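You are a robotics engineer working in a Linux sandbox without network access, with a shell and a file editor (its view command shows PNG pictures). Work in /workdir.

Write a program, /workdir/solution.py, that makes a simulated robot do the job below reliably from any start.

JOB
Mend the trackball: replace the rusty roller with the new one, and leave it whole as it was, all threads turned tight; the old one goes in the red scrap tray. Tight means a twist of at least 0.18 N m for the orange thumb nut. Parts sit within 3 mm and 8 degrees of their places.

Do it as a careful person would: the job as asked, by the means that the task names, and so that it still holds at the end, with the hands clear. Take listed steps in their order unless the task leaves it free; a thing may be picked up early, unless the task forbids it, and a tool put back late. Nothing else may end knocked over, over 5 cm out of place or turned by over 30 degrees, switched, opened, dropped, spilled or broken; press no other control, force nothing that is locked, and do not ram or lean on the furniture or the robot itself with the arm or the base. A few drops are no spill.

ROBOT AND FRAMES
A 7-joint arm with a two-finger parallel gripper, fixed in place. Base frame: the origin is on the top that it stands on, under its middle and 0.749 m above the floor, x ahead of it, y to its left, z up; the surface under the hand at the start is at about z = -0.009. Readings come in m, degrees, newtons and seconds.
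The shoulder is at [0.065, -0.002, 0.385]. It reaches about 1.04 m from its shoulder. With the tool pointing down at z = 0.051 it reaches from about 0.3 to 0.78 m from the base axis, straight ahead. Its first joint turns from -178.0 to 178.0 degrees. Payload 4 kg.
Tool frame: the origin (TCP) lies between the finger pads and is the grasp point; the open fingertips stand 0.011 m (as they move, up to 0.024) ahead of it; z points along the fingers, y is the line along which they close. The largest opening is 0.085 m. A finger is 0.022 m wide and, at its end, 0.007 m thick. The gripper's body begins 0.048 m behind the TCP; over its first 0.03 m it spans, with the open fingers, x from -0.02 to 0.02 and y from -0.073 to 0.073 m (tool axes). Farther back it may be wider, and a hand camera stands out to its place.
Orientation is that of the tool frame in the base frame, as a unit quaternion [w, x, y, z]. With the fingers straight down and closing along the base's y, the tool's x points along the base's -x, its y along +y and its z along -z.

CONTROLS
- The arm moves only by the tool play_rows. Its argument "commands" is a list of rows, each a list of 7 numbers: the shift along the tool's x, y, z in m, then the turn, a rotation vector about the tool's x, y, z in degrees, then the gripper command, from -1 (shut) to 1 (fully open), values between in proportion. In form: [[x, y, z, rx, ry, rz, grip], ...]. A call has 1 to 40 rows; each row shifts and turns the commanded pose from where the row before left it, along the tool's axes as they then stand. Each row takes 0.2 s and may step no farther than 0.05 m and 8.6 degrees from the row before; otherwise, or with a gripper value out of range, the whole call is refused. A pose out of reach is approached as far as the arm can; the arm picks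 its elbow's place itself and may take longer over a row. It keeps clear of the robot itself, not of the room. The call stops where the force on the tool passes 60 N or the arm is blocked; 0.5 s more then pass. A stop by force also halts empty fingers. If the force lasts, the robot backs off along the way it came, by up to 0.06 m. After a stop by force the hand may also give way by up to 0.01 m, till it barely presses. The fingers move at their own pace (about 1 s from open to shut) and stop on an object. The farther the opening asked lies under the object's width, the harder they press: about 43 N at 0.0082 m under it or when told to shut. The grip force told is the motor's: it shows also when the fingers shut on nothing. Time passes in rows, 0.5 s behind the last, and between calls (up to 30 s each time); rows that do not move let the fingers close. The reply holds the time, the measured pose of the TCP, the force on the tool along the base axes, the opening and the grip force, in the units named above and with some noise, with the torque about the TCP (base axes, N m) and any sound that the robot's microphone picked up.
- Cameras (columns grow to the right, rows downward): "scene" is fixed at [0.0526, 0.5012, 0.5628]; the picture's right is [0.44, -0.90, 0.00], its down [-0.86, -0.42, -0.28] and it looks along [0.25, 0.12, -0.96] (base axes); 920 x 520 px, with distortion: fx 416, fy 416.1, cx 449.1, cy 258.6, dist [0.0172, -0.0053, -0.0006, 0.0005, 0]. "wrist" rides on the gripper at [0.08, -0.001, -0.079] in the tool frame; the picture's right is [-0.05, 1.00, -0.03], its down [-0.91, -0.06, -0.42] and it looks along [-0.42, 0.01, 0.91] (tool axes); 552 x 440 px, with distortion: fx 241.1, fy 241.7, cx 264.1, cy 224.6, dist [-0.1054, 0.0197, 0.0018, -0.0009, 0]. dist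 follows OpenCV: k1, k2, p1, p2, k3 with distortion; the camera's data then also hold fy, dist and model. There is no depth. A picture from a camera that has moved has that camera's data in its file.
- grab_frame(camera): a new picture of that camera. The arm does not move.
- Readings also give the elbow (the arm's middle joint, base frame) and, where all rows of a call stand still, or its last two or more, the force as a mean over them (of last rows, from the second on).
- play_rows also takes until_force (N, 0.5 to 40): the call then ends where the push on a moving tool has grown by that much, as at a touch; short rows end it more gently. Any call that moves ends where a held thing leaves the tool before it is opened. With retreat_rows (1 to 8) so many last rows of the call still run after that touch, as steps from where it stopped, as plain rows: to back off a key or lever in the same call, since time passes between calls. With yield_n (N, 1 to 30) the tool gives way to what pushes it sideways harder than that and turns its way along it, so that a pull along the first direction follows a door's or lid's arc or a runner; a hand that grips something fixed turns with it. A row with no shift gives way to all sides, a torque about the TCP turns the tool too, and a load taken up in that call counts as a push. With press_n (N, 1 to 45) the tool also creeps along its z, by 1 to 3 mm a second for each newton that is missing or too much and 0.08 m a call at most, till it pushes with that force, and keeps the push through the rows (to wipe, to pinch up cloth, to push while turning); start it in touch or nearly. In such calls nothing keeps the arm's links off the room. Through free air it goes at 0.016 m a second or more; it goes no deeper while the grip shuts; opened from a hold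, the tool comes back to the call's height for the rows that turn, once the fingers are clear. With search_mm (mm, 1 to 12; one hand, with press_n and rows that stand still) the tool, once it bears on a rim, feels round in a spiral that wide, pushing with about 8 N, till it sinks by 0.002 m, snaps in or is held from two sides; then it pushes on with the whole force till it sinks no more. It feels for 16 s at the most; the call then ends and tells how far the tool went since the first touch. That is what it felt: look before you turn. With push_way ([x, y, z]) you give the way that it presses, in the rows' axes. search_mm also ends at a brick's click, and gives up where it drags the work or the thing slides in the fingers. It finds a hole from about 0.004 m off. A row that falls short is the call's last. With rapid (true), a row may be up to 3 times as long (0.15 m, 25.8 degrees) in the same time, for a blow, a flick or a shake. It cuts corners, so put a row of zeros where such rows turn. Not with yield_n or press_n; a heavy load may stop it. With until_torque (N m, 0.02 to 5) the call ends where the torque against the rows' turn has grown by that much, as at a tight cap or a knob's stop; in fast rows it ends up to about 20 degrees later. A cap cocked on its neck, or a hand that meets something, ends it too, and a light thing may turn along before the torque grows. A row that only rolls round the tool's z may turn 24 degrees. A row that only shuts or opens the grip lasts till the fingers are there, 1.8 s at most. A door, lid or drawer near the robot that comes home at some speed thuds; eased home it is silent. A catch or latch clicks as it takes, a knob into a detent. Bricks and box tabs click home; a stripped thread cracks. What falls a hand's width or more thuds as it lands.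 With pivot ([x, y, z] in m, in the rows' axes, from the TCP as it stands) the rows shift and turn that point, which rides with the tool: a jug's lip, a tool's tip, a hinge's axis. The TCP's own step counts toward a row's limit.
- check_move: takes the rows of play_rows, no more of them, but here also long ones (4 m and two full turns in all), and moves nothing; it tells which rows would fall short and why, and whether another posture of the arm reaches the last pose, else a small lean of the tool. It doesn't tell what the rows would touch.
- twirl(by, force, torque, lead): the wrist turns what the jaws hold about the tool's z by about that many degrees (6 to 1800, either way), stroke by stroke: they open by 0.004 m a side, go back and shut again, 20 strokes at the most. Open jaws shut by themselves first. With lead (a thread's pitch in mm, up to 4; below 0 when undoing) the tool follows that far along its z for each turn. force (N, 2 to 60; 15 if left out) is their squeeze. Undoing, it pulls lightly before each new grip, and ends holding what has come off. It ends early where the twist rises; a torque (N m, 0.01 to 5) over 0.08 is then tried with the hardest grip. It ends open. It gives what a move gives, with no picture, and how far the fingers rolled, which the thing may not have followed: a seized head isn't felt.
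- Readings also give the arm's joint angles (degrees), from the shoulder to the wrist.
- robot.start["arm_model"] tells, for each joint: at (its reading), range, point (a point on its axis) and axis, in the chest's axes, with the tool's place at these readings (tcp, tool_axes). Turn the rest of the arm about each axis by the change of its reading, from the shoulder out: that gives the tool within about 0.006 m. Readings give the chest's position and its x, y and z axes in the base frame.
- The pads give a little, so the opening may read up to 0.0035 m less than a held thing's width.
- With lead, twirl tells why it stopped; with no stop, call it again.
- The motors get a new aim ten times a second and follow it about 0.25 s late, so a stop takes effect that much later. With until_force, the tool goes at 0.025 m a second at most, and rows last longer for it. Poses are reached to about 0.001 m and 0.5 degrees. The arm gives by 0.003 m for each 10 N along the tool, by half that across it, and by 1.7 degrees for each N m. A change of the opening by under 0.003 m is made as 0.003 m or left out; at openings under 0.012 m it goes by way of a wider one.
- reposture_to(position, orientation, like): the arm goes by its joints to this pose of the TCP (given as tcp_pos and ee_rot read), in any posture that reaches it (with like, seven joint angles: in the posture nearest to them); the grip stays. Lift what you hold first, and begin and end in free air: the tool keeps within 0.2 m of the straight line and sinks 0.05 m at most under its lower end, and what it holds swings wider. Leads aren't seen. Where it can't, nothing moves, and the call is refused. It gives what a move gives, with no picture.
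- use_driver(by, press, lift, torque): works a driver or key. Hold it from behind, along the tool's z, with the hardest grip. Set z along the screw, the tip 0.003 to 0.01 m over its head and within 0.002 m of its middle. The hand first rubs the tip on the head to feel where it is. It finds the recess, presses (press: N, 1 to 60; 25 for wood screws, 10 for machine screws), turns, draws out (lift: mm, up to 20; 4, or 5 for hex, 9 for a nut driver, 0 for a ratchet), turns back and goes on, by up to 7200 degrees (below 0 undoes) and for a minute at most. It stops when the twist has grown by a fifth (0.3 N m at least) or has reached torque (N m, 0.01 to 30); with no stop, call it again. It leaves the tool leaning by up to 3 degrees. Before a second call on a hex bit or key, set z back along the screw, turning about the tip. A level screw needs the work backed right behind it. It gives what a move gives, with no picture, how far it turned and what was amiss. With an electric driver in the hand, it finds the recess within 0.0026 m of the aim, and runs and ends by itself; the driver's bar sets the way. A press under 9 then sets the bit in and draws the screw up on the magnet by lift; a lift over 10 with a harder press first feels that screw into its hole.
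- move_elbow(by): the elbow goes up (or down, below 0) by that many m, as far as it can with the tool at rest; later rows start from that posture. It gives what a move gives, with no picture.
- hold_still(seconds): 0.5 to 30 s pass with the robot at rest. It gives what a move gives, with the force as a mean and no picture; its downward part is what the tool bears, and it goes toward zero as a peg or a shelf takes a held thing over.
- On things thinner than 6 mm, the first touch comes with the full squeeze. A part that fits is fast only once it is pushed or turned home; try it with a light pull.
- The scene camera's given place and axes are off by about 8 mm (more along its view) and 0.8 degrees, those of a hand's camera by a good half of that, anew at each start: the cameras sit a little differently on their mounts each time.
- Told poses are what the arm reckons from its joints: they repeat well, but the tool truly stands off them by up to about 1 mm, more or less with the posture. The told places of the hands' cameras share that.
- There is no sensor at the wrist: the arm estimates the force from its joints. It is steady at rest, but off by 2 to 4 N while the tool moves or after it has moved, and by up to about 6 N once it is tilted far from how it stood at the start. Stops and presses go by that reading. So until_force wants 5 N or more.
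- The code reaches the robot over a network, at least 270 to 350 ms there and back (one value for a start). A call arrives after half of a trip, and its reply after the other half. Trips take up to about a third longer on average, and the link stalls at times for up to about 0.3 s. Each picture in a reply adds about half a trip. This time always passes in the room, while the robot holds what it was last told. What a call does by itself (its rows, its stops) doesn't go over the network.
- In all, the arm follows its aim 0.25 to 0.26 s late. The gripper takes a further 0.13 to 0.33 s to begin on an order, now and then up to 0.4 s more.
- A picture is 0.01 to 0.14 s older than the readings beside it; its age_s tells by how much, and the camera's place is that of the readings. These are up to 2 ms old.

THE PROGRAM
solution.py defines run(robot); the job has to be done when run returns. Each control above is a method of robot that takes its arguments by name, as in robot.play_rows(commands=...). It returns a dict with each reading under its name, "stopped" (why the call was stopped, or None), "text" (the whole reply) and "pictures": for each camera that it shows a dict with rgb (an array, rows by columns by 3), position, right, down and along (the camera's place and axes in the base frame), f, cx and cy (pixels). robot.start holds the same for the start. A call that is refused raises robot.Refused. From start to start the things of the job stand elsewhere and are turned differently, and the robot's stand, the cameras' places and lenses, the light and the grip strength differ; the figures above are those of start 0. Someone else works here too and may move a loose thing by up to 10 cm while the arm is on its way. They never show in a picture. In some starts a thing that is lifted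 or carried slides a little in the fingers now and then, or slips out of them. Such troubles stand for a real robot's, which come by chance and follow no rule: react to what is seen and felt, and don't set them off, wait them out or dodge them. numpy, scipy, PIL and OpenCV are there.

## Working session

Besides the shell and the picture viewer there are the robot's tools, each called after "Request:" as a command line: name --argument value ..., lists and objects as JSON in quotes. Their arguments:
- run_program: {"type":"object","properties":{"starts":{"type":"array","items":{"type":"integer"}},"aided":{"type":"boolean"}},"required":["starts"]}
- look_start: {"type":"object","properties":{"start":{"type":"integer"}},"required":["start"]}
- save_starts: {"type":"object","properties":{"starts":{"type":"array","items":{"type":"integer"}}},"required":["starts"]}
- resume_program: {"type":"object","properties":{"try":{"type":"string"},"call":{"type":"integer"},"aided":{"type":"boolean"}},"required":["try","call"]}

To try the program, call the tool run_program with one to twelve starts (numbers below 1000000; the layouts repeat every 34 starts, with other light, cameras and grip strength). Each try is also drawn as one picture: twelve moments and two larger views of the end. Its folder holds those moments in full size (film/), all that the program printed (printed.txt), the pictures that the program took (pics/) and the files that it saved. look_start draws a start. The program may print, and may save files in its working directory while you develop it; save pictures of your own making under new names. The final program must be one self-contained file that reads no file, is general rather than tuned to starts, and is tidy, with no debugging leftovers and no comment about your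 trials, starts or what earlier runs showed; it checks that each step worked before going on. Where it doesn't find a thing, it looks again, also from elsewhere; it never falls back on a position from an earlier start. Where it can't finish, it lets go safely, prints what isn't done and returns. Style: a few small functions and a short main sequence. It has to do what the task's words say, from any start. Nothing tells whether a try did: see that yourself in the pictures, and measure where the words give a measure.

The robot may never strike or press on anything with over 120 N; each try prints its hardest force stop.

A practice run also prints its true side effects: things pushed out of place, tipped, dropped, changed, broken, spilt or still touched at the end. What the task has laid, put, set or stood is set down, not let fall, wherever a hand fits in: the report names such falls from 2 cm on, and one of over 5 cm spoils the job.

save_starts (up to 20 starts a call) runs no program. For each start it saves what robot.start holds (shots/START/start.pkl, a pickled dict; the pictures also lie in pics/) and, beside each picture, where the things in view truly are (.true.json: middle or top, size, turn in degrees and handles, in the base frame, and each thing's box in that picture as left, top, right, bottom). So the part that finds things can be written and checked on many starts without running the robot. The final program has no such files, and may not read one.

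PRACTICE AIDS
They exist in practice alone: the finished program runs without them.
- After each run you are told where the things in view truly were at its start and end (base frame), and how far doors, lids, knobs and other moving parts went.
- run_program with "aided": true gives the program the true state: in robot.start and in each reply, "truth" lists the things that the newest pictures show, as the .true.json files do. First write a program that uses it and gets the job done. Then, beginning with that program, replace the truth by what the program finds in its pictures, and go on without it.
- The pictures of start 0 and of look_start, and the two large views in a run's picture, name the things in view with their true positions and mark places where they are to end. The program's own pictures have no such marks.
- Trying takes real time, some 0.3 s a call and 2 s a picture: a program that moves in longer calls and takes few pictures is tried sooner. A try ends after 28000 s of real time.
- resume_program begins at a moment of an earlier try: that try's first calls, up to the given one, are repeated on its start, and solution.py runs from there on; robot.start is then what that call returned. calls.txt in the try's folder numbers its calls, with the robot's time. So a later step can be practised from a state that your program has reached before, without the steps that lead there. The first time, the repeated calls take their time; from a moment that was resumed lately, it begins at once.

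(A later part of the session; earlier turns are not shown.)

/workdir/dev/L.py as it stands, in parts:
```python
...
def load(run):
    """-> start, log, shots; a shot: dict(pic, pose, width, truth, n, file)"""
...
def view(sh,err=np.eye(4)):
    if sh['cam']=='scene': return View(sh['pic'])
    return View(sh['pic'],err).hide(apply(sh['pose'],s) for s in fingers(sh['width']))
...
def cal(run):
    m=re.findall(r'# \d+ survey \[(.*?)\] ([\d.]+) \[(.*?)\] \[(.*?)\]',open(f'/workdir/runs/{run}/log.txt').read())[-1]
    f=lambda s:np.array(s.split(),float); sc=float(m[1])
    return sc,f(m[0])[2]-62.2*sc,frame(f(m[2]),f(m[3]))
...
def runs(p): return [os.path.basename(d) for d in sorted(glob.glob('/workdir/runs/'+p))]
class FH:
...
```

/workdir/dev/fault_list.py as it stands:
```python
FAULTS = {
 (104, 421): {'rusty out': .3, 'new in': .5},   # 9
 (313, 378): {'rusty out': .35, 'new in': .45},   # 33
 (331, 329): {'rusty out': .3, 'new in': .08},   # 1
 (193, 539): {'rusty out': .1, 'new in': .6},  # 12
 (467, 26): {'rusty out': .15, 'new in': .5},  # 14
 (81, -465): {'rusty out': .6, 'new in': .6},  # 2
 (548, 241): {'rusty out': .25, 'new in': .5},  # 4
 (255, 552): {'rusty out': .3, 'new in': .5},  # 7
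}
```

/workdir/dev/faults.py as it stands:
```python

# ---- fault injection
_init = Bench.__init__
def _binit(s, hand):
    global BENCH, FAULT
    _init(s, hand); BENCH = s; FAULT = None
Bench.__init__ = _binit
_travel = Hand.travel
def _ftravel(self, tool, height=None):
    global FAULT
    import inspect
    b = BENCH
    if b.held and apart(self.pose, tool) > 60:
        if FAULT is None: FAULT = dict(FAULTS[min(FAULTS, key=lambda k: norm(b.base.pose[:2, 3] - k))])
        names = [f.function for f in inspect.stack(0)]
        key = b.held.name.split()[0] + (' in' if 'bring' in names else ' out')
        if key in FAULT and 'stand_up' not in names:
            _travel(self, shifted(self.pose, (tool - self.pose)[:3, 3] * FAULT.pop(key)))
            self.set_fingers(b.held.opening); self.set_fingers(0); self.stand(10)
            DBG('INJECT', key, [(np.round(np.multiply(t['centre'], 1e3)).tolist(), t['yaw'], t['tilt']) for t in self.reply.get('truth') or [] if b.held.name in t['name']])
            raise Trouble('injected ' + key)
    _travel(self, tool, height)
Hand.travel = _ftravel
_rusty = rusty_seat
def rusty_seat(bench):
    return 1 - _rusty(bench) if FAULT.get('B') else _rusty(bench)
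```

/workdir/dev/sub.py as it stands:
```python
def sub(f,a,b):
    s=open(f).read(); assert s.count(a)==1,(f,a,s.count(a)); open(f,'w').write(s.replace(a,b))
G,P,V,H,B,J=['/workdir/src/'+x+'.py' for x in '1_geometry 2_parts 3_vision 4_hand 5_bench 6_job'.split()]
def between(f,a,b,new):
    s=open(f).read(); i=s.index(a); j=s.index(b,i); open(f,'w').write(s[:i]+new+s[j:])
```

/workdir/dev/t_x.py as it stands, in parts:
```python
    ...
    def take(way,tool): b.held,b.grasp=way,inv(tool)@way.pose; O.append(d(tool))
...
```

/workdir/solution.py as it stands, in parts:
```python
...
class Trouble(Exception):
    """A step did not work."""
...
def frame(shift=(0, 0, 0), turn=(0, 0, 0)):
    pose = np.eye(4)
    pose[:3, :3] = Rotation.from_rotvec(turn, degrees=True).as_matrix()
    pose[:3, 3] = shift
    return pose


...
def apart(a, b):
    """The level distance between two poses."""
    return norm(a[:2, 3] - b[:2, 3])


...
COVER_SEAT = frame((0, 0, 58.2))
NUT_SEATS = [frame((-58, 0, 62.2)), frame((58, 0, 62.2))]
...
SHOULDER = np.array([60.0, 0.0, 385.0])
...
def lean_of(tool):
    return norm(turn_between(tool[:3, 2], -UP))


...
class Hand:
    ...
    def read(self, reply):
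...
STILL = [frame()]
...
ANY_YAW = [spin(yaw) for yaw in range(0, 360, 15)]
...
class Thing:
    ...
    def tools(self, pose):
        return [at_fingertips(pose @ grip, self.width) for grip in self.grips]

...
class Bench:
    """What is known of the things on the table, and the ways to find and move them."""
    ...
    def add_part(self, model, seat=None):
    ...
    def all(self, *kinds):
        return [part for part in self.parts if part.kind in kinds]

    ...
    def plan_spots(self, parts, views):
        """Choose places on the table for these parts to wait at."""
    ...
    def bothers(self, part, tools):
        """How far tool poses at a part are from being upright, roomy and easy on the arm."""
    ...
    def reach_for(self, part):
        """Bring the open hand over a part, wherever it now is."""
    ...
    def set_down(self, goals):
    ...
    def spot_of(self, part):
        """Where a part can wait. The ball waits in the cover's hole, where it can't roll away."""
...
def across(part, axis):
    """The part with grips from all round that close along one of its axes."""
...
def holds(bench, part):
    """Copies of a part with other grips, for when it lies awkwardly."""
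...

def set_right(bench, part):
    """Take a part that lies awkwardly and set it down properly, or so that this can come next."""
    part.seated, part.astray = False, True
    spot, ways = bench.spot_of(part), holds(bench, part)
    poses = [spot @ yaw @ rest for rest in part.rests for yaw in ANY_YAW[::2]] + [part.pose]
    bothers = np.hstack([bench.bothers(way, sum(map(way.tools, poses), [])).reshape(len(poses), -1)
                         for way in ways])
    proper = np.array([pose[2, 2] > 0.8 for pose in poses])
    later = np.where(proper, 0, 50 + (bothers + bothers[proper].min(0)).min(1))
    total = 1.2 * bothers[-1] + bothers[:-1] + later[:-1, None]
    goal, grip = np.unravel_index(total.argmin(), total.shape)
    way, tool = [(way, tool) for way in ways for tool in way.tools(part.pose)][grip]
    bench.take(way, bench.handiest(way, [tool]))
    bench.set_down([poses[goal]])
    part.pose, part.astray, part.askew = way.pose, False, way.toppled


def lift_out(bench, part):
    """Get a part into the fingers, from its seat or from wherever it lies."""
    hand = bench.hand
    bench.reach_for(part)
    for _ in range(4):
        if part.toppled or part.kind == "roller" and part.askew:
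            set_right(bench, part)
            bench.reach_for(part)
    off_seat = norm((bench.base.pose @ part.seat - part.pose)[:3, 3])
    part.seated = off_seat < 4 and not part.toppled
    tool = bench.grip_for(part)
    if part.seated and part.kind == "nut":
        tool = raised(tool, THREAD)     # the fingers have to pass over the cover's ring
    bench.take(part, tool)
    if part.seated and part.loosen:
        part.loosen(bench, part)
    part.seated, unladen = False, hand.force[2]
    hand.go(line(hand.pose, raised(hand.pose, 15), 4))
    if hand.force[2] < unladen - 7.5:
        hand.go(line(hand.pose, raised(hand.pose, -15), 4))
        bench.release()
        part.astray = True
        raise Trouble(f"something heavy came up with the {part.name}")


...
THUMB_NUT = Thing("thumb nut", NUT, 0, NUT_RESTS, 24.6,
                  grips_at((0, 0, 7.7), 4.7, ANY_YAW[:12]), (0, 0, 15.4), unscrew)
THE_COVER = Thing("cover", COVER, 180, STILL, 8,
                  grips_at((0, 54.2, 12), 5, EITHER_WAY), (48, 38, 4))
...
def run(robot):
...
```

```bash
cd /workdir && cat dev/t_x.py && cat dev/drops3.py && cat dev/build.sh && diff <(cat dev/src_048/*) <(cat src/*) | head -300
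```

```text
exec(open('/workdir/dev/L.py').read())
from multiprocessing import Pool
O=[]
def DBG(t,*a):
    if t=='set_right': O.append(a[1:])
def one(run):
    st,log,shots=load(run); sc,tz,err=cal(run); T={}
    for _,_,o in log[:24]:
        for t in o.get('truth') or []: T[t['name']]=t
    P=lambda t:frame((*np.multiply(t['centre'][:2],1e3),tz),(0,0,t['yaw']))
    b=Bench(FH()); b.scale,b.table=sc,tz
    b.base.pose=P(T['trackball base']); b.scrap_tray.pose=P(T['red scrap tray']); b.spares_tray.pose=P(T['spares tray'])
    nuts=[b.add_part(THUMB_NUT,s) for s in NUT_SEATS]; c=b.add_part(THE_COVER,COVER_SEAT)
    b.plan_spots([c]+nuts,[view(s,err) for s in shots if s['cam']=='wrist' and s['pose'][2,3]>250][:2])
    d=lambda t:'lean %.0f pitch %.0f swing %.0f roll %.0f'%(lean_of(t),pitch_of(t),swing_of(t),roll_of(t))
    def take(way,tool): b.held,b.grasp=way,inv(tool)@way.pose; O.append(d(tool))
    def down(tool): b.held.pose=tool@b.grasp; O.append(d(tool))
    b.take,b.set_down=take,down
    nut=nuts[0]; nut.pose=nut.spot@nut.rests[2]
    for k in range(4):
        if nut.toppled: O.clear(); r=apart(nut.pose,frame(SHOULDER)); set_right(b,nut); print(run[-4:],k,'R%.0f'%r,*O,flush=True)
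with Pool(3) as P: P.map(one,runs('059*'),1)

# ---- repeated drops onto the table
def _state(part):
    T = [o for n, _, o in SPY.log if n == 'grab_frame'][-1].get('truth') or []
    T = [t for t in T if part.name in t['name']]
    return min(T, key=lambda t: norm(np.multiply(t['centre'], 1e3) - part.pose[:3, 3]))['tilt'] if T else None
def _drop(bench, part, rng):
    lift_out(bench, part)
    hand = bench.hand
    hand.travel(over(part.spot))
    hand.look(); part.pose = hand.pose @ bench.grasp; HELD.append(_state(part))
    low = hand.above(hand.pose, bench.table + rng.uniform(60, 90)); a = rng.uniform(44, 54)
    tool = bench.handiest(part, [low @ spin(y) @ frame(turn=(0, s * a, 0)) for y in range(0, 360, 15) for s in (-1, 1)])
    hand.travel(tool); hand.go(line(hand.pose, tool))
    hand.set_fingers(part.opening); hand.set_fingers(0); hand.stand(10)
    DBG('INJECT', part.name)
_attempt = attempt
HELD = []
_inspect = Bench.inspect
def _insp(self, part, place):
    ok = _inspect(self, part, place)
    if ok: SEEN.append('%s/%.0f' % (_state(part), np.degrees(np.arccos(part.pose[2, 2].clip(-1, 1)))))
    return ok
Bench.inspect = _insp
SEEN = []
def attempt(step, bench, *a):
    import io, contextlib
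    r = _attempt(step, bench, *a)
    if step is take_off and a[0].name in DROPS:
        rng = np.random.default_rng(int(abs(bench.base.pose[0, 3]) * 100) + len(a[0].name))
        n = DROPS.pop(a[0].name)
        for k in range(n + 1):
            out = io.StringIO(); SEEN.clear(); HELD.clear()
            try:
                with contextlib.redirect_stdout(out):
                    _attempt(_drop, bench, a[0], rng) if k < n else _attempt(step, bench, *a)
            finally:
                if k: print(a[0].name[-3:], k, 'true/seen', *SEEN, 'retries', out.getvalue().count('\n'), 'then held at', HELD)
        if not DROPS: raise SystemError('enough')
    return r
#!/bin/bash
cd /workdir
if [ "$1" = final ]; then cat src/[0-9]*.py | grep -v '^ *DBG(' > solution.py
elif [ "$1" = faults ]; then cat src/[0-9]*.py dev/tail.py dev/faults.py dev/fault_list.py > solution.py
else cat src/[0-9]*.py dev/tail.py > solution.py; fi
python3 -m py_compile solution.py; python3 -m pyflakes solution.py 2>/dev/null; wc -l solution.py
103,105c103,105
< NUT = [("orange", post(12.45, (3.8, 15.4))),
<        ("not orange", post(5.5, (0, 3.8))),
<        ("not bright", post(2.8, [15.4]))]
---
> KNURL = [("orange", post(12.45, (3.8, 15.4)))]
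> COLLAR = [("pale", post(8, (0, 3.8)))]
> NUT = KNURL + [("not orange", COLLAR[0][1]), ("not bright", post(2.8, [15.4]))]
569a570,574
> def pitch_of(tool):
>     """How far a leaning tool points away from the arm, which bends the wrist over backward."""
>     return np.degrees(np.arcsin(tool[:3, 2] @ spin(azimuth(tool))[:3, 0]))
> 
> 
625c630
< def line(start, end, step=40):
---
> def line(start, end, step=40, extra=0):
627c632
<     count = int(max(norm(shift) / step, norm(turn) / 8)) + 1
---
>     count = int(max(norm(shift) / step, norm(turn) / 8)) + 1 + extra
682,683d686
<         if norm((self.pose - goal)[:3, 3]) > 15:
<             raise Trouble("the arm can't get there")
684a688,689
>             if norm((self.pose - goal)[:3, 3]) > 15 or norm(turn_of(inv(self.pose) @ goal)) > 4:
>                 raise Trouble("the arm can't get there")
702,703c707
<         count = abs(roll) / 8 + len(line(start, end @ spin(-roll)))
<         level = line(start, end @ spin(-roll), (apart(start, end) + 1e-9) / count)
---
>         level = line(start, end @ spin(-roll), extra=int(abs(roll) / 8) + 1)
881c885,886
<         alike = self.all("nut", "ball") if "rusty" in thing.name else self.all(thing.kind)
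---
>         reddish = thing.kind == "nut" or "rusty" in thing.name
>         alike = self.all("nut", "ball") if reddish else self.all(thing.kind)
956c961,963
<                 if len(shape) < len(part.shape):
---
>                 if part.kind == "nut":
>                     self.find_collar(part, views)
>                 elif len(shape) < len(part.shape):
961a969,984
>     def find_collar(self, nut, views):
>         """Turn a nut end for end if its steel collar gleams at the other end."""
>         def paleness(points):
>             return np.array([tone(view.sample(view.project(points)[None])[0][0], "pale")
>                              for view in views])
> 
>         def gleam(pose):
>             collar, knurl = (paleness(apply(pose, post(radius, [z]) * self.scale))
>                              for radius, z in ((6.5, 1.2), (10.5, 7)))
>             hidden = pose[2, 2] > 0.8
>             return 0.3 if hidden else collar.max(1).mean() - np.median(knurl)
> 
>         ends = nut.pose, nut.pose @ self.sized(frame((0, 0, 19.2), (180, 0, 0)))
>         DBG('collar', [(round(end[2, 2], 1), round(float(gleam(end)), 2)) for end in ends])
>         nut.pose = max(ends, key=gleam)
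> 
973c996,998
<         """Find a part that has gone astray: pick likely places from high up and inspect them."""
---
>         """Find a part however it lies: pick likely places from high up and inspect them."""
>         if not part.astray and self.inspect(part, part.pose):
>             return
993c1018
<             if thing.astray and thing in self.parts:
---
>             if thing.askew or thing.astray and thing in self.parts:
1048c1073,1074
<             swing = 6 * max(swing_of(tool) - 22, 0)
---
>             strain = 6 * max(swing_of(tool) - 22, 0) + 60 * ramp(pitch_of(tool), 25, 40)
>             strain += max(lean_of(tool) - 52, 0)
1050c1076
<             return cramp + swing + tried + part.risk + lean_of(tool) + (roll_of(tool) / 90) ** 2
---
>             return cramp + strain + tried + part.risk + lean_of(tool) + (roll_of(tool) / 90) ** 2
1119a1146,1152
>     def carry(self, tool):
>         """Take the held part over a tool pose. Gives that pose, corrected for any sliding."""
>         goal = tool @ self.grasp
>         self.hand.travel(tool)
>         self.check_grasp()
>         return goal @ inv(self.grasp)
> 
1134,1138c1167,1169
<     def set_down(self, goals):
<         part, goal = self.held, self.tool_for(goals) @ self.grasp
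<         self.hand.travel(goal @ inv(self.grasp))
<         self.check_grasp()
<         if self.lower(goal @ inv(self.grasp), 32, within=2) > 9:
---
>     def set_down(self, tool):
>         part, tool = self.held, self.carry(tool)
>         if self.lower(tool, 32, within=2) > 9:
1143c1174
<         part.pose, part.askew = goal, False
---
>         part.pose, part.askew = tool @ self.grasp, False
1155a1187
>         """Set the held part down where it can wait, on the face that it lay on."""
1159c1191,1192
<         self.set_down([spot @ turn @ part.rests[0] for turn in turns])
---
>         rest = max(part.rests, key=lambda rest: rest[2, :3] @ part.pose[2, :3])
>         self.set_down(self.tool_for([spot @ turn @ rest for turn in turns]))
1250c1283
<     points = np.array([(high[2] - 6) * UP, high[2] / 2 * UP])[:1 + (axis == 1)]
---
>     points = np.outer([high[2] - 6, 0.5 * high[2], 0.38 * high[2]][:3 if axis == 1 else 1], UP)
1271,1276c1304,1315
<     poses = [spot @ yaw @ rest for rest in part.rests for yaw in ANY_YAW[::2]] + [part.pose]
<     bothers = np.hstack([bench.bothers(way, sum(map(way.tools, poses), [])).reshape(len(poses), -1)
<                          for way in ways])
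<     proper = np.array([pose[2, 2] > 0.8 for pose in poses])
<     later = np.where(proper, 0, 50 + (bothers + bothers[proper].min(0)).min(1))
<     total = 1.2 * bothers[-1] + bothers[:-1] + later[:-1, None]
---
>     goals = [spot @ yaw @ rest for rest in part.rests for yaw in ANY_YAW[::2]]
>     round_from_above = part.period == 0 and part.pose[2, 2] < -0.8
>     starts = [part.pose @ yaw for yaw in (ANY_YAW if round_from_above else STILL)]
> 
>     def bothers(poses):
>         return np.hstack([bench.bothers(way, sum(map(way.tools, poses), [])).reshape(len(poses), -1)
>                           for way in ways])
> 
>     taking, putting = bothers(starts), bothers(goals)
>     proper = np.array([goal[2, 2] > 0.8 for goal in goals])
>     later = np.where(proper, 0, 50 + (putting + putting[proper].min(0)).min(1).clip(max=300))
>     total = 1.2 * taking.min(0) + putting + later[:, None]
1278,1279c1317,1320
<     way, tool = [(way, tool) for way in ways for tool in way.tools(part.pose)][grip]
<     DBG('set_right', way.risk, total.min().round(), later[goal].round(), poses[goal][2, :3].round(1))
---
>     start = starts[taking[:, grip].argmin()]
>     way, tool = [(way, tool) for way in ways for tool in way.tools(start)][grip]
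>     DBG('set_right', way.risk, total.min().round(), later[goal].round(), goals[goal][2, :3].round(1))
>     part.pose = way.pose = start
1281,1282c1322,1323
<     bench.set_down([poses[goal]])
<     part.pose, part.astray, part.askew = way.pose, False, way.toppled
---
>     bench.set_down(goals[goal] @ inv(bench.grasp))
>     part.pose, part.astray, part.askew = way.pose, False, part.kind != "roller"
1289c1330
<     for _ in range(4):
---
>     for _ in range(6):
1349c1390
<     bench.set_down(goals())
---
>     bench.set_down(bench.tool_for(goals()))
1367,1369c1408
<     bench.hand.travel(tool())
<     bench.check_grasp()
<     return tool(), view
---
>     return bench.carry(tool()), view
1412,1413c1451,1452
<         if hand.pose[2, 3] - tool[2, 3] > rim:
<             raise Trouble(f"the {bench.held.name} does not go into its place")
---
>     if hand.pose[2, 3] - tool[2, 3] > rim or apart(hand.pose, tool) > 6:
>         raise Trouble(f"the {bench.held.name} does not go into its place")
1429a1469,1472
>     if hand.width < nut.width - 4:
>         hand.set_fingers(nut.opening)
>         nut.astray = True
>         raise Trouble("a thumb nut has come off its stud")
1447c1490
<     tool, view = bring(bench, nut, [spin(90), spin(-90)])
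---
>     tool, view = bring(bench, nut, ANY_YAW)
1509c1552,1553
<                   grips_at((0, 0, 7.7), 4.7, ANY_YAW[:12]), (0, 0, 15.4), unscrew)
---
>                   grips_at((0, 0, 7.7), 4.7, ANY_YAW[:12]), (0, 0, 15.4), unscrew,
>                   glimpses=[(KNURL, 0.15), (COLLAR, 0.4)])
```

```bash
cd /workdir && sed -n '/^class Chart/,$p' src/3_vision.py && cat src/2_parts.py
```

```text
class Chart:
    """A top view of the table round the trackball that tells where there is room."""
    CELL = 4

    def __init__(self, views, footprint):
        self.centre = footprint.mean(0)
        self.grid = level_grid(self.centre, 520, self.CELL)
        self.distance = norm(self.grid - self.centre, axis=2)
        bare, trays, paper = np.zeros((3, *self.distance.shape), bool)
        for view in views:
            rgb, clear = view.sample(view.project(self.grid))
            shades = np.log(np.maximum(rgb, 0) + 8)
            wood = np.median(shades[clear & (abs(self.distance - 140) < 20)], axis=0)
            r, g, b = np.moveaxis(shades - wood, -1, 0)
            bare |= clear & (norm([(r - g) / 0.1, (g - b) / 0.22, g / 0.6], axis=0) < 1)
            trays |= clear & (tone(rgb, "red") + tone(rgb, "green") > 0.6)
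            paper |= clear & (b - r > 0.15) & (g > -0.1)
        bare = self.solid(bare, 5)
        self.leaflet = self.grid[self.largest(self.solid(paper & ~bare, 11))]
        self.uphill, self.front = self.front_of(self.leaflet - self.centre)
        before_leaflet = self.before_leaflet(self.grid)
        self.bare = bare & (before_leaflet > 0)
        row = np.r_[footprint, self.grid[self.solid(trays, 9)]]
        # The floor may look like the table, so only what lies between the things is surely table.
        self.off_table = self.inset(~self.cover(np.r_[row, self.leaflet]))
        self.off_row = self.inset(~self.cover(row)).clip(0)
        self.reach = norm((self.grid - SHOULDER)[..., :2], axis=2)
        near_the_work = (self.off_table < 110) & (self.off_row < 170) & (before_leaflet > 10)
        self.workplace = self.grid[near_the_work & (self.reach > 150) & (self.reach < 860)]

    @staticmethod
    def front_of(points):
        """The direction and distance of the long edge that these points turn toward the origin."""
        ways = np.array([spin(yaw)[:3, 0] for yaw in range(0, 360, 3)])
        depths = points @ ways.T
        fronts = depths.min(0, initial=999)
        best = (fronts * (depths < fronts + 20).sum(0)).argmax()
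        return ways[best], fronts[best]

    @staticmethod
    def solid(mask, size):
        return cv2.medianBlur(np.uint8(mask), size) > 0

    def largest(self, mask):
        labels = cv2.connectedComponents(np.uint8(self.inset(~mask) < 30))[1]
        return mask & (labels == np.bincount(labels[mask], minlength=1).argmax())

    def inset(self, mask):
        """How far each cell lies inside a mask; below 0 outside it."""
        inside = cv2.distanceTransform(np.uint8(mask), cv2.DIST_L2, 5)
        outside = cv2.distanceTransform(np.uint8(~mask), cv2.DIST_L2, 5)
        return np.clip(inside - outside, -999, 999) * self.CELL

    def cover(self, points):
        mask = np.zeros(self.distance.shape, np.uint8)
        if len(points):
            paint(mask, (points - self.grid[0, 0])[:, :2] / self.CELL, 1)
        return mask > 0

    def before_leaflet(self, points):
        return self.front - (points - self.centre) @ self.uphill

    def allows(self, pose):
        return norm(self.workplace[:, :2] - pose[:2, 3], axis=1).min() < 2 * self.CELL

    def spot_for(self, shape, taken):
        """A pose for a shape on bare table, in easy reach and clear of the footprints taken."""
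        free = self.bare & ~np.any([self.cover(points) for points in taken], axis=0)
        room = self.inset(free)
        toll = 0.3 * np.maximum(abs(self.reach - 500) - 140, 0)
        toll += 0.01 * self.distance + 0.1 * self.off_row
        toll += np.maximum(self.off_table + 20 + corners_of(shape)[:, 0].max() / 3, 0)
        spots = []
        for pose in all_yaws(frame(self.centre), 180):
            outline = self.cover(apply(pose, corners_of(shape)))[100:-100, 100:-100]
            gap = cv2.erode(room, np.uint8(outline))
            merit = np.minimum(gap, 45) + 6 * np.minimum(gap - 15, 0) - toll
            best = np.unravel_index(merit.argmax(), merit.shape)
            spots.append((merit[best], shifted(pose, self.grid[best] - self.centre)))
        DBG('spot_for', round(max(spot[0] for spot in spots)))
        return max(spots, key=lambda spot: spot[0])[1]


# ---------------------------------------------------------------- the things
# A shape is a list of (colour, corners of a convex solid) at nominal size.

KNURL = [("orange", post(12.45, (3.8, 15.4)))]
COLLAR = [("pale", post(8, (0, 3.8)))]
NUT = KNURL + [("not orange", COLLAR[0][1]), ("not bright", post(2.8, [15.4]))]
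COVER = [("yellow", box((-73, 73), (-64, 64), (0, 4))),
         ("dark", post(34, (4, 11))),
         ("dark", box((-19.6, 19.6), (50.6, 57.8), (4, 19.6))),
         ("dark", box((-19.6, 19.6), (-57.8, -50.6), (4, 19.6)))]
BALL = [("red", sphere(28.6))]
SENSOR = [("blue", box((-6.9, 6.9), (-8.8, 8.8), (8.4, 33.1))),
          ("blue", box((-16.3, -6.9), (-6.9, 6.9), (25.2, 32.8))),
          ("not bright", box((-4.4, 4.4), (-4.4, 4.4), (0, 8.4))),
          ("not blue", box((-4.1, 4.1), (-5.15, 5.15), [33.1]))]
ROLLER = [("grey", np.r_[rod(7.9, (-12, 12)), rod(6.3, (-19.5, 19.5))]),
          ("grey", rod(12.7, (25.4, 27.2)))]
GLEAM = [("pale", rod(2.4, (-19, 19)) + 3 * UP)]
RUST = [("rust", rod(7.9, (-11, 11)))]
WHEEL_END = [("pale", rod(1.8, (19.5, 25.4))), ("pale", ROLLER[1][1]), ("not pale", ROLLER[1][1])]
BASE = [("dark", box((-79.3, 79.3), (-73.4, 73.4), (2, 14))),
        ("yellow", box((-70.4, 70.4), (-72.2, -64), (13.9, 14)))]
SCRAP_TRAY = [("red", box((-64, 64), (-64, 64), (2, 28)))]
SPARES_TRAY = [("green", box((-75, 75), (-90, 90), (0, 10)))]

# Where the parts sit, in the frame of the trackball's base.
COVER_SEAT = frame((0, 0, 58.2))
NUT_SEATS = [frame((-58, 0, 62.2)), frame((58, 0, 62.2))]
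BALL_SEAT = frame((0, 0, 53.6))
ROLLER_SEATS = [frame((0, -29.2, 31.8)), frame((-29.2, 0, 31.8), (0, 0, 90))]
IDLER_SEAT = frame((20.6, 20.6, 31.8), (0, 0, -45))
SENSOR_SEATS = [seat @ frame((41.2, 0, -9.8)) for seat in ROLLER_SEATS]

# The ways that a part can lie on a level surface, the proper one first.
NUT_RESTS = [frame(), frame((0, 0, 12.45), (0, 90, 0)), frame((0, 0, 15.4), (180, 0, 0))]
SENSOR_RESTS = [frame(), frame((0, 0, 6.9), (0, 90, 0)), frame((0, 0, 3.5), (0, -63, 0)),
                frame((0, 0, 8.8), (90, 0, 0)), frame((0, 0, 8.8), (-90, 0, 0)),
                frame((0, 0, 33.1), (180, 0, 0))]
ROLLER_RESTS = [frame((0, 0, 9.5), (0, -7, 0))]
BALL_RESTS = [frame((0, 0, 28.6))]


def posed(shape, pose):
    return [(colour, apply(pose, corners)) for colour, corners in shape]


def scaled(shape, scale):
    return [(colour, corners * scale) for colour, corners in shape]


def corners_of(shape):
    return np.vstack([corners for _, corners in shape])


def upward(shape):
    return sorted(shape, key=lambda solid: round(solid[1][:, 2].max(), 3))


def rim_of(tray):
    x, y, z = corners_of(tray).max(0)
    walls = box((x - 4, x), (-y, y), (0, z)), box((-x, x), (y - 4, y), (0, z))
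    return [(tray[0][0], wall * [side, side, 1]) for wall in walls for side in (-1, 1)]


CLOSED = posed(COVER, COVER_SEAT) + [("red", np.r_[post(24, [69]), post(15, [78])])]
STUD_END = [("not yellow", post(3, (10, 12.8)))]
POSTS = ([("dark", post(6, (14, 58.2), x, y)) for x in (-64, 64) for y in (-54, 54)]
         + [("dark", post(4, (14, 75), x)) for x in (-58, 58)])
FORKS = [("grey", box((x - 3, x + 3), (-10, 10), (-18, -2))) for x in (-16.5, 16.5)]
SOCKET = [("grey", box((-7.5, 7.5), (-7.5, 7.5), (-8, 8.4)))]
HOLDERS = sum([posed(FORKS, seat) for seat in ROLLER_SEATS + [IDLER_SEAT]]
              + [posed(SOCKET, seat) for seat in SENSOR_SEATS], [])

# The robot stands with its mast on a plate that overhangs the table.
PLATE = box((-120, 122), (-120, 238), (60, 102))
STAND = [("dark", post(100, (0, 102))),
         ("grey", post(55, (0, 450), 60)),
         ("grey", post(35, (0, 700), -60, 180))]
```

```bash
cd /workdir && cp -r src dev/src_060 && cat > /tmp/e.py <<'EOF'
exec(open('dev/sub.py').read())
sub(J, '''    part.seated, part.astray = False, True
    spot, ways = bench.spot_of(part), holds(bench, part)
''', '''    part.seated, part.astray = False, True
    cover, = bench.all("cover")     # its waiting place has the most room
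    spot, ways = bench.spot_of(cover if cover.seated else part), holds(bench, part)
''')
sub(J, '''    bench.reach_for(part)
    for _ in range(6):
        if part.toppled or part.kind == "roller" and part.askew:
            set_right(bench, part)
            bench.reach_for(part)
''', '''    for _ in range(6):
        bench.reach_for(part)
        if not (part.toppled or part.kind == "roller" and part.askew):
            break
        set_right(bench, part)
    else:
        raise Trouble(f"the {part.name} can't be set upright")
''')
EOF
python3 /tmp/e.py && dev/build.sh && ls runs | tail -12 && sed -i "s/runs('059\*')/runs('060*')/" dev/t_x.py && time python3 dev/t_x.py | sed 's/np.float64//g; s/array//' | sort; cp dev/final_049.py solution.py
```

```text
1672 solution.py
059_start3079
059_start3081
059_start3084
059_start3085
059_start3086
059_start3088
060_start3079
060_start3081
060_start3084
060_start3085
060_start3086
060_start3088
3079 0 R586 ((327.0), (199.0), ([-1.,  0.,  0.])) lean 60 pitch -4 swing 24 roll -94 lean 30 pitch 21 swing 12 roll -136
3079 1 R607 ((147.0), (147.0), ([-1.,  0.,  0.])) lean 0 pitch 0 swing 0 roll -46 lean 0 pitch 0 swing 0 roll 13
3079 2 R607 ((105.0), (0.0), ([0., 0., 1.])) lean 40 pitch 8 swing 19 roll 102 lean 50 pitch 10 swing 23 roll -77
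3081 0 R549 ((249.0), (146.0), ([-1.,  0.,  0.])) lean 50 pitch -11 swing 21 roll 104 lean 40 pitch -1 swing 20 roll 89
3081 1 R555 ((106.0), (0.0), ([0., 0., 1.])) lean 40 pitch -1 swing 20 roll -88 lean 50 pitch -1 swing 23 roll 91
3084 0 R403 ((350.0), (350.0), ([ 0.,  0., -1.])) lean 0 pitch -0 swing 0 roll 2 lean 0 pitch -0 swing 0 roll 5
3084 1 R364 ((350.0), (350.0), ([ 0.,  0., -1.])) lean 0 pitch -0 swing 0 roll 5 lean 0 pitch -0 swing 0 roll 5
3084 2 R364 ((350.0), (350.0), ([ 0.,  0., -1.])) lean 0 pitch -0 swing 0 roll 5 lean 0 pitch -0 swing 0 roll 5
3084 3 R364 ((350.0), (350.0), ([ 0.,  0., -1.])) lean 0 pitch -0 swing 0 roll 5 lean 0 pitch -0 swing 0 roll 5
3085 0 R615 ((350.0), (350.0), ([ 0.,  0., -1.])) lean 0 pitch -0 swing 0 roll -4 lean 0 pitch 0 swing 0 roll 11
3085 1 R596 ((350.0), (350.0), ([ 0.,  0., -1.])) lean 0 pitch 0 swing 0 roll -4 lean 0 pitch 0 swing 0 roll 11
3085 2 R596 ((350.0), (350.0), ([ 0.,  0., -1.])) lean 0 pitch 0 swing 0 roll -4 lean 0 pitch 0 swing 0 roll 11
3085 3 R596 ((350.0), (350.0), ([ 0.,  0., -1.])) lean 0 pitch 0 swing 0 roll -4 lean 0 pitch 0 swing 0 roll 11
3086 0 R438 ((350.0), (350.0), ([ 0.,  0., -1.])) lean 0 pitch 0 swing 0 roll 0 lean 0 pitch 0 swing 0 roll 13
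3086 1 R625 ((350.0), (350.0), ([ 0.,  0., -1.])) lean 0 pitch 0 swing 0 roll -2 lean 0 pitch 0 swing 0 roll 13
3086 2 R625 ((350.0), (350.0), ([ 0.,  0., -1.])) lean 0 pitch 0 swing 0 roll -2 lean 0 pitch 0 swing 0 roll 13
3086 3 R625 ((350.0), (350.0), ([ 0.,  0., -1.])) lean 0 pitch 0 swing 0 roll -2 lean 0 pitch 0 swing 0 roll 13
3088 0 R442 ((296.0), (162.0), ([-1.,  0.,  0.])) lean 60 pitch -36 swing 17 roll -133 lean 30 pitch 18 swing 25 roll 128
3088 1 R358 ((120.0), (0.0), ([0., 0., 1.])) lean 40 pitch -25 swing 16 roll -48 lean 50 pitch -18 swing 25 roll -114
real	0m40.368s
user	1m14.025s
sys	0m1.531s
```

```bash
cd /workdir && dev/build.sh && cat > dev/t_y.py <<'EOF'
exec(open('/workdir/dev/L.py').read())
from multiprocessing import Pool
def DBG(t,*a): pass
def one(run):
    st,log,shots=load(run); sc,tz,err=cal(run); T={}
    for _,_,o in log[:24]:
        for t in o.get('truth') or []: T[t['name']]=t
    P=lambda t:frame((*np.multiply(t['centre'][:2],1e3),tz),(0,0,t['yaw']))
    b=Bench(FH()); b.scale,b.table=sc,tz
    b.base.pose=P(T['trackball base']); b.scrap_tray.pose=P(T['red scrap tray']); b.spares_tray.pose=P(T['spares tray'])
    nuts=[b.add_part(THUMB_NUT,s) for s in NUT_SEATS]; c=b.add_part(THE_COVER,COVER_SEAT)
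    b.plan_spots([c]+nuts,[view(s,err) for s in shots if s['cam']=='wrist' and s['pose'][2,3]>250][:2])
    nut=nuts[0]; nut.seated=False
    for name,spot in (('cover',c.spot),('n0',nuts[0].spot),('n1',nuts[1].spot)):
        nut.pose=spot@nut.rests[2]
        way=across(nut,1)
        B=[b.bothers(way,sum([way.tools(spot@y@r) for y in ANY_YAW[::2]],[])).reshape(12,-1) for r in nut.rests]
        m=[x.min(0) for x in B]
        g=(m[2]+m[1]).argmin(); h=(m[1]+m[0]).argmin()
        ln=lambda r,g: round(lean_of(way.tools(spot@nut.rests[r])[g]))
        print(run[-4:],name,'sc %.3f R%.0f'%(sc,apart(spot,frame(SHOULDER))),'inv->side %.0f+%.0f'%(m[2][g],m[1][g]),ln(2,g),ln(1,g),g//72,'side->up %.0f+%.0f'%(m[1][h],m[0][h]),ln(1,h),ln(0,h),h//72,flush=True)
with Pool(3) as P: P.map(one,runs('060*'),1)
EOF
python3 dev/t_y.py | sort; cp dev/final_049.py solution.py
```

```text
1672 solution.py
3079 cover sc 1.035 R607 inv->side 55+41 50 40 2 side->up 41+55 40 50 0
3079 n0 sc 1.035 R586 inv->side 57+41 50 40 2 side->up 56+41 50 40 0
3079 n1 sc 1.035 R377 inv->side 32+277 30 60 0 side->up 32+292 30 60 0
3081 cover sc 0.974 R555 inv->side 57+40 50 40 2 side->up 56+40 50 40 0
3081 n0 sc 0.974 R549 inv->side 51+40 50 40 2 side->up 41+51 40 50 0
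3081 n1 sc 0.974 R617 inv->side 41+53 40 50 1 side->up 41+53 40 50 0
3084 cover sc 0.999 R364 inv->side 40+54 40 50 1 side->up 40+54 40 50 0
3084 n0 sc 0.999 R403 inv->side 101+31 60 30 2 side->up 75+31 60 30 0
3084 n1 sc 0.999 R519 inv->side 89+110 40 50 1 side->up 88+115 40 50 0
3085 cover sc 0.975 R596 inv->side 41+51 40 50 1 side->up 41+51 40 50 0
3085 n0 sc 0.975 R615 inv->side 41+51 40 50 1 side->up 41+51 40 50 0
3085 n1 sc 0.975 R376 inv->side 70+31 60 30 2 side->up 40+56 40 50 0
3086 cover sc 1.005 R625 inv->side 31+133 30 60 1 side->up 31+154 30 60 0
3086 n0 sc 1.005 R438 inv->side 40+52 40 50 1 side->up 40+52 40 50 0
3086 n1 sc 1.005 R390 inv->side 31+276 30 60 1 side->up 169+122 50 40 0
3088 cover sc 1.078 R358 inv->side 40+53 40 50 1 side->up 67+40 50 40 0
3088 n0 sc 1.078 R442 inv->side 40+52 40 50 1 side->up 40+52 40 50 0
3088 n1 sc 1.078 R376 inv->side 40+52 40 50 1 side->up 40+52 40 50 0
```

```bash
cd /workdir && cat > /tmp/e.py <<'EOF'
exec(open('dev/sub.py').read())
s=open(J).read()
a=s.index('def set_right'); b=s.index('def lift_out')
s=s[:a]+'''def set_right(bench, part):
    """Take a part that lies awkwardly and set it down properly, or a step nearer to that."""
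    part.seated, part.astray = False, True
    spots = [bench.spot_of(cover) for cover in bench.all("cover") if cover.seated]
    spots.append(bench.spot_of(part))
    lays = [yaw @ rest for rest in part.rests for yaw in ANY_YAW[::2]]
    goals, ways = [spot @ lay for spot in spots for lay in lays], holds(bench, part)
    round_from_above = part.period == 0 and part.pose[2, 2] < -0.8
    starts = [part.pose @ yaw for yaw in (ANY_YAW if round_from_above else STILL)]

    def bothers(poses):
        return np.hstack([bench.bothers(way, sum(map(way.tools, poses), [])).reshape(len(poses), -1)
                          for way in ways])

    taking, putting = bothers(starts), np.vstack([bothers(spot @ lays) for spot in spots])
    later = np.array([[0 if goal[2, 2] > 0.8 else np.inf] for goal in goals])
    for _ in range(3):      # what each goal still takes, with one more change of grip allowed
        later = np.minimum(later, 50 + (putting + (putting + later).min(0)).min(1, keepdims=True))
    total = 1.2 * taking.min(0) + putting + later
    if np.isinf(total.min()):
        raise Trouble(f"the {part.name} is out of reach")
    goal, grip = np.unravel_index(total.argmin(), total.shape)
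    start = starts[taking[:, grip].argmin()]
    way, tool = [(way, tool) for way in ways for tool in way.tools(start)][grip]
    DBG('set_right', way.risk, total.min().round(), later[goal].round(), goals[goal][2, :3].round(1))
    part.pose = way.pose = start
    bench.take(way, tool)
    bench.set_down(goals[goal] @ inv(bench.grasp))
    part.pose, part.astray, part.askew = way.pose, False, part.kind != "roller"


'''+s[b:]
open(J,'w').write(s)
EOF
python3 /tmp/e.py && dev/build.sh && sed -i 's/for k in range(4):/for k in range(6):/' dev/t_x.py && time python3 dev/t_x.py | sed 's/np.float64//g; s/array//g' | sort;  sed 's/nut=nuts\[0\]/nut=nuts[1]/' dev/t_x.py > /tmp/t_x1.py;  python3 /tmp/t_x1.py | sed 's/np.float64//g; s/array//g' | sort; cp dev/final_049.py solution.py
```

```text
1676 solution.py
3079 0 R586 ((249.0), ([147.]), ([-1.,  0.,  0.])) lean 50 pitch -3 swing 21 roll -94 lean 40 pitch 7 swing 20 roll 102
3079 1 R586 ((107.0), ([0.]), ([0., 0., 1.])) lean 50 pitch -11 swing 19 roll 105 lean 40 pitch -12 swing 16 roll 71
3081 0 R549 ((245.0), ([142.]), ([-1.,  0.,  0.])) lean 50 pitch -11 swing 21 roll 104 lean 40 pitch -1 swing 20 roll 89
3081 1 R555 ((101.0), ([0.]), ([0., 0., 1.])) lean 40 pitch -1 swing 20 roll -88 lean 50 pitch -11 swing 21 roll 104
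3084 0 R403 ((298.0), ([196.]), ([-1.,  0.,  0.])) lean 40 pitch -12 swing 22 roll -71 lean 50 pitch -50 swing 2 roll -175
3084 1 R364 ((146.0), ([144.]), ([-1.,  0.,  0.])) lean 0 pitch -0 swing 0 roll -85 lean 0 pitch 0 swing 0 roll 95
3084 2 R364 ((102.0), ([0.]), ([0., 0., 1.])) lean 40 pitch -40 swing 2 roll 5 lean 50 pitch -50 swing 2 roll -175
3085 0 R615 ((292.0), ([192.]), ([-1.,  0.,  0.])) lean 40 pitch -3 swing 17 roll 85 lean 50 pitch -4 swing 20 roll -95
3085 1 R615 ((142.0), ([142.]), ([-1.,  0.,  0.])) lean 0 pitch -0 swing 0 roll -3 lean 0 pitch -0 swing 0 roll 12
3085 2 R596 ((100.0), ([0.]), ([0., 0., 1.])) lean 40 pitch -8 swing 17 roll -77 lean 50 pitch -4 swing 20 roll -95
3086 0 R438 ((270.0), ([169.]), ([-1.,  0.,  0.])) lean 40 pitch -34 swing 9 roll 29 lean 50 pitch -42 swing 10 roll -150
3086 1 R438 ((124.0), ([0.]), ([0., 0., 1.])) lean 20 pitch 17 swing 9 roll -149 lean 70 pitch -30 swing 22 roll -122
3088 0 R442 ((253.0), ([152.]), ([-1.,  0.,  0.])) lean 40 pitch -33 swing 10 roll 33 lean 50 pitch -31 swing 16 roll -132
3088 1 R442 ((109.0), ([0.]), ([0., 0., 1.])) lean 30 pitch 18 swing 20 roll -129 lean 60 pitch -36 swing 17 roll -133
3079 0 R377 ((332.0), ([199.]), ([-1.,  0.,  0.])) lean 30 pitch 23 swing 21 roll -142 lean 60 pitch 11 swing 26 roll -77
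3079 1 R607 ((149.0), ([147.]), ([-1.,  0.,  0.])) lean 0 pitch 0 swing 0 roll -75 lean 0 pitch -0 swing 0 roll 103
3079 2 R607 ((105.0), ([0.]), ([0., 0., 1.])) lean 40 pitch 8 swing 19 roll 102 lean 50 pitch 10 swing 23 roll -77
3081 0 R617 ((246.0), ([144.]), ([-1.,  0.,  0.])) lean 50 pitch -2 swing 21 roll 92 lean 40 pitch -1 swing 20 roll 89
3081 1 R555 ((102.0), ([0.]), ([0., 0., 1.])) lean 40 pitch -1 swing 20 roll -88 lean 50 pitch 10 swing 22 roll 77
3084 0 R519 ((328.0), ([196.]), ([-1.,  0.,  0.])) lean 30 pitch -28 swing 5 roll 23 lean 60 pitch -60 swing 2 roll -175
3084 1 R364 ((146.0), ([144.]), ([-1.,  0.,  0.])) lean 0 pitch -0 swing 0 roll -85 lean 0 pitch 0 swing 0 roll 95
3084 2 R364 ((102.0), ([0.]), ([0., 0., 1.])) lean 40 pitch -40 swing 2 roll 5 lean 50 pitch -50 swing 2 roll -175
3085 0 R376 ((268.0), ([142.]), ([-1.,  0.,  0.])) lean 60 pitch -38 swing 18 roll 135 lean 30 pitch 20 swing 23 roll 133
3085 1 R376 ((100.0), ([0.]), ([0., 0., 1.])) lean 40 pitch -27 swing 15 roll -44 lean 50 pitch -10 swing 20 roll 103
3086 0 R390 ((455.0), ([285.]), ([-1.,  0.,  0.])) lean 30 pitch -11 swing 18 roll -68 lean 60 pitch 58 swing 10 roll 13
3086 1 R625 ((235.0), ([235.]), ([-1.,  0.,  0.])) lean 0 pitch 0 swing 0 roll 12 lean 0 pitch 0 swing 0 roll 72
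3086 2 R625 ((191.0), ([0.]), ([0., 0., 1.])) lean 30 pitch -9 swing 12 roll 71 lean 60 pitch 58 swing 10 roll 13
3088 0 R376 ((263.0), ([162.]), ([-1.,  0.,  0.])) lean 40 pitch -40 swing 0 roll 0 lean 50 pitch -33 swing 17 roll -136
3088 1 R376 ((117.0), ([0.]), ([0., 0., 1.])) lean 20 pitch 13 swing 15 roll -133 lean 70 pitch -43 swing 18 roll -137
real	0m41.296s
user	1m18.950s
sys	0m0.626s
```

```bash
cd /workdir && dev/build.sh && echo "DROPS = {'thumb nut': 4, 'sensor': 2}" >> solution.py && cat dev/drops3.py >> solution.py && python3 -m py_compile solution.py
```

```text
1676 solution.py
```

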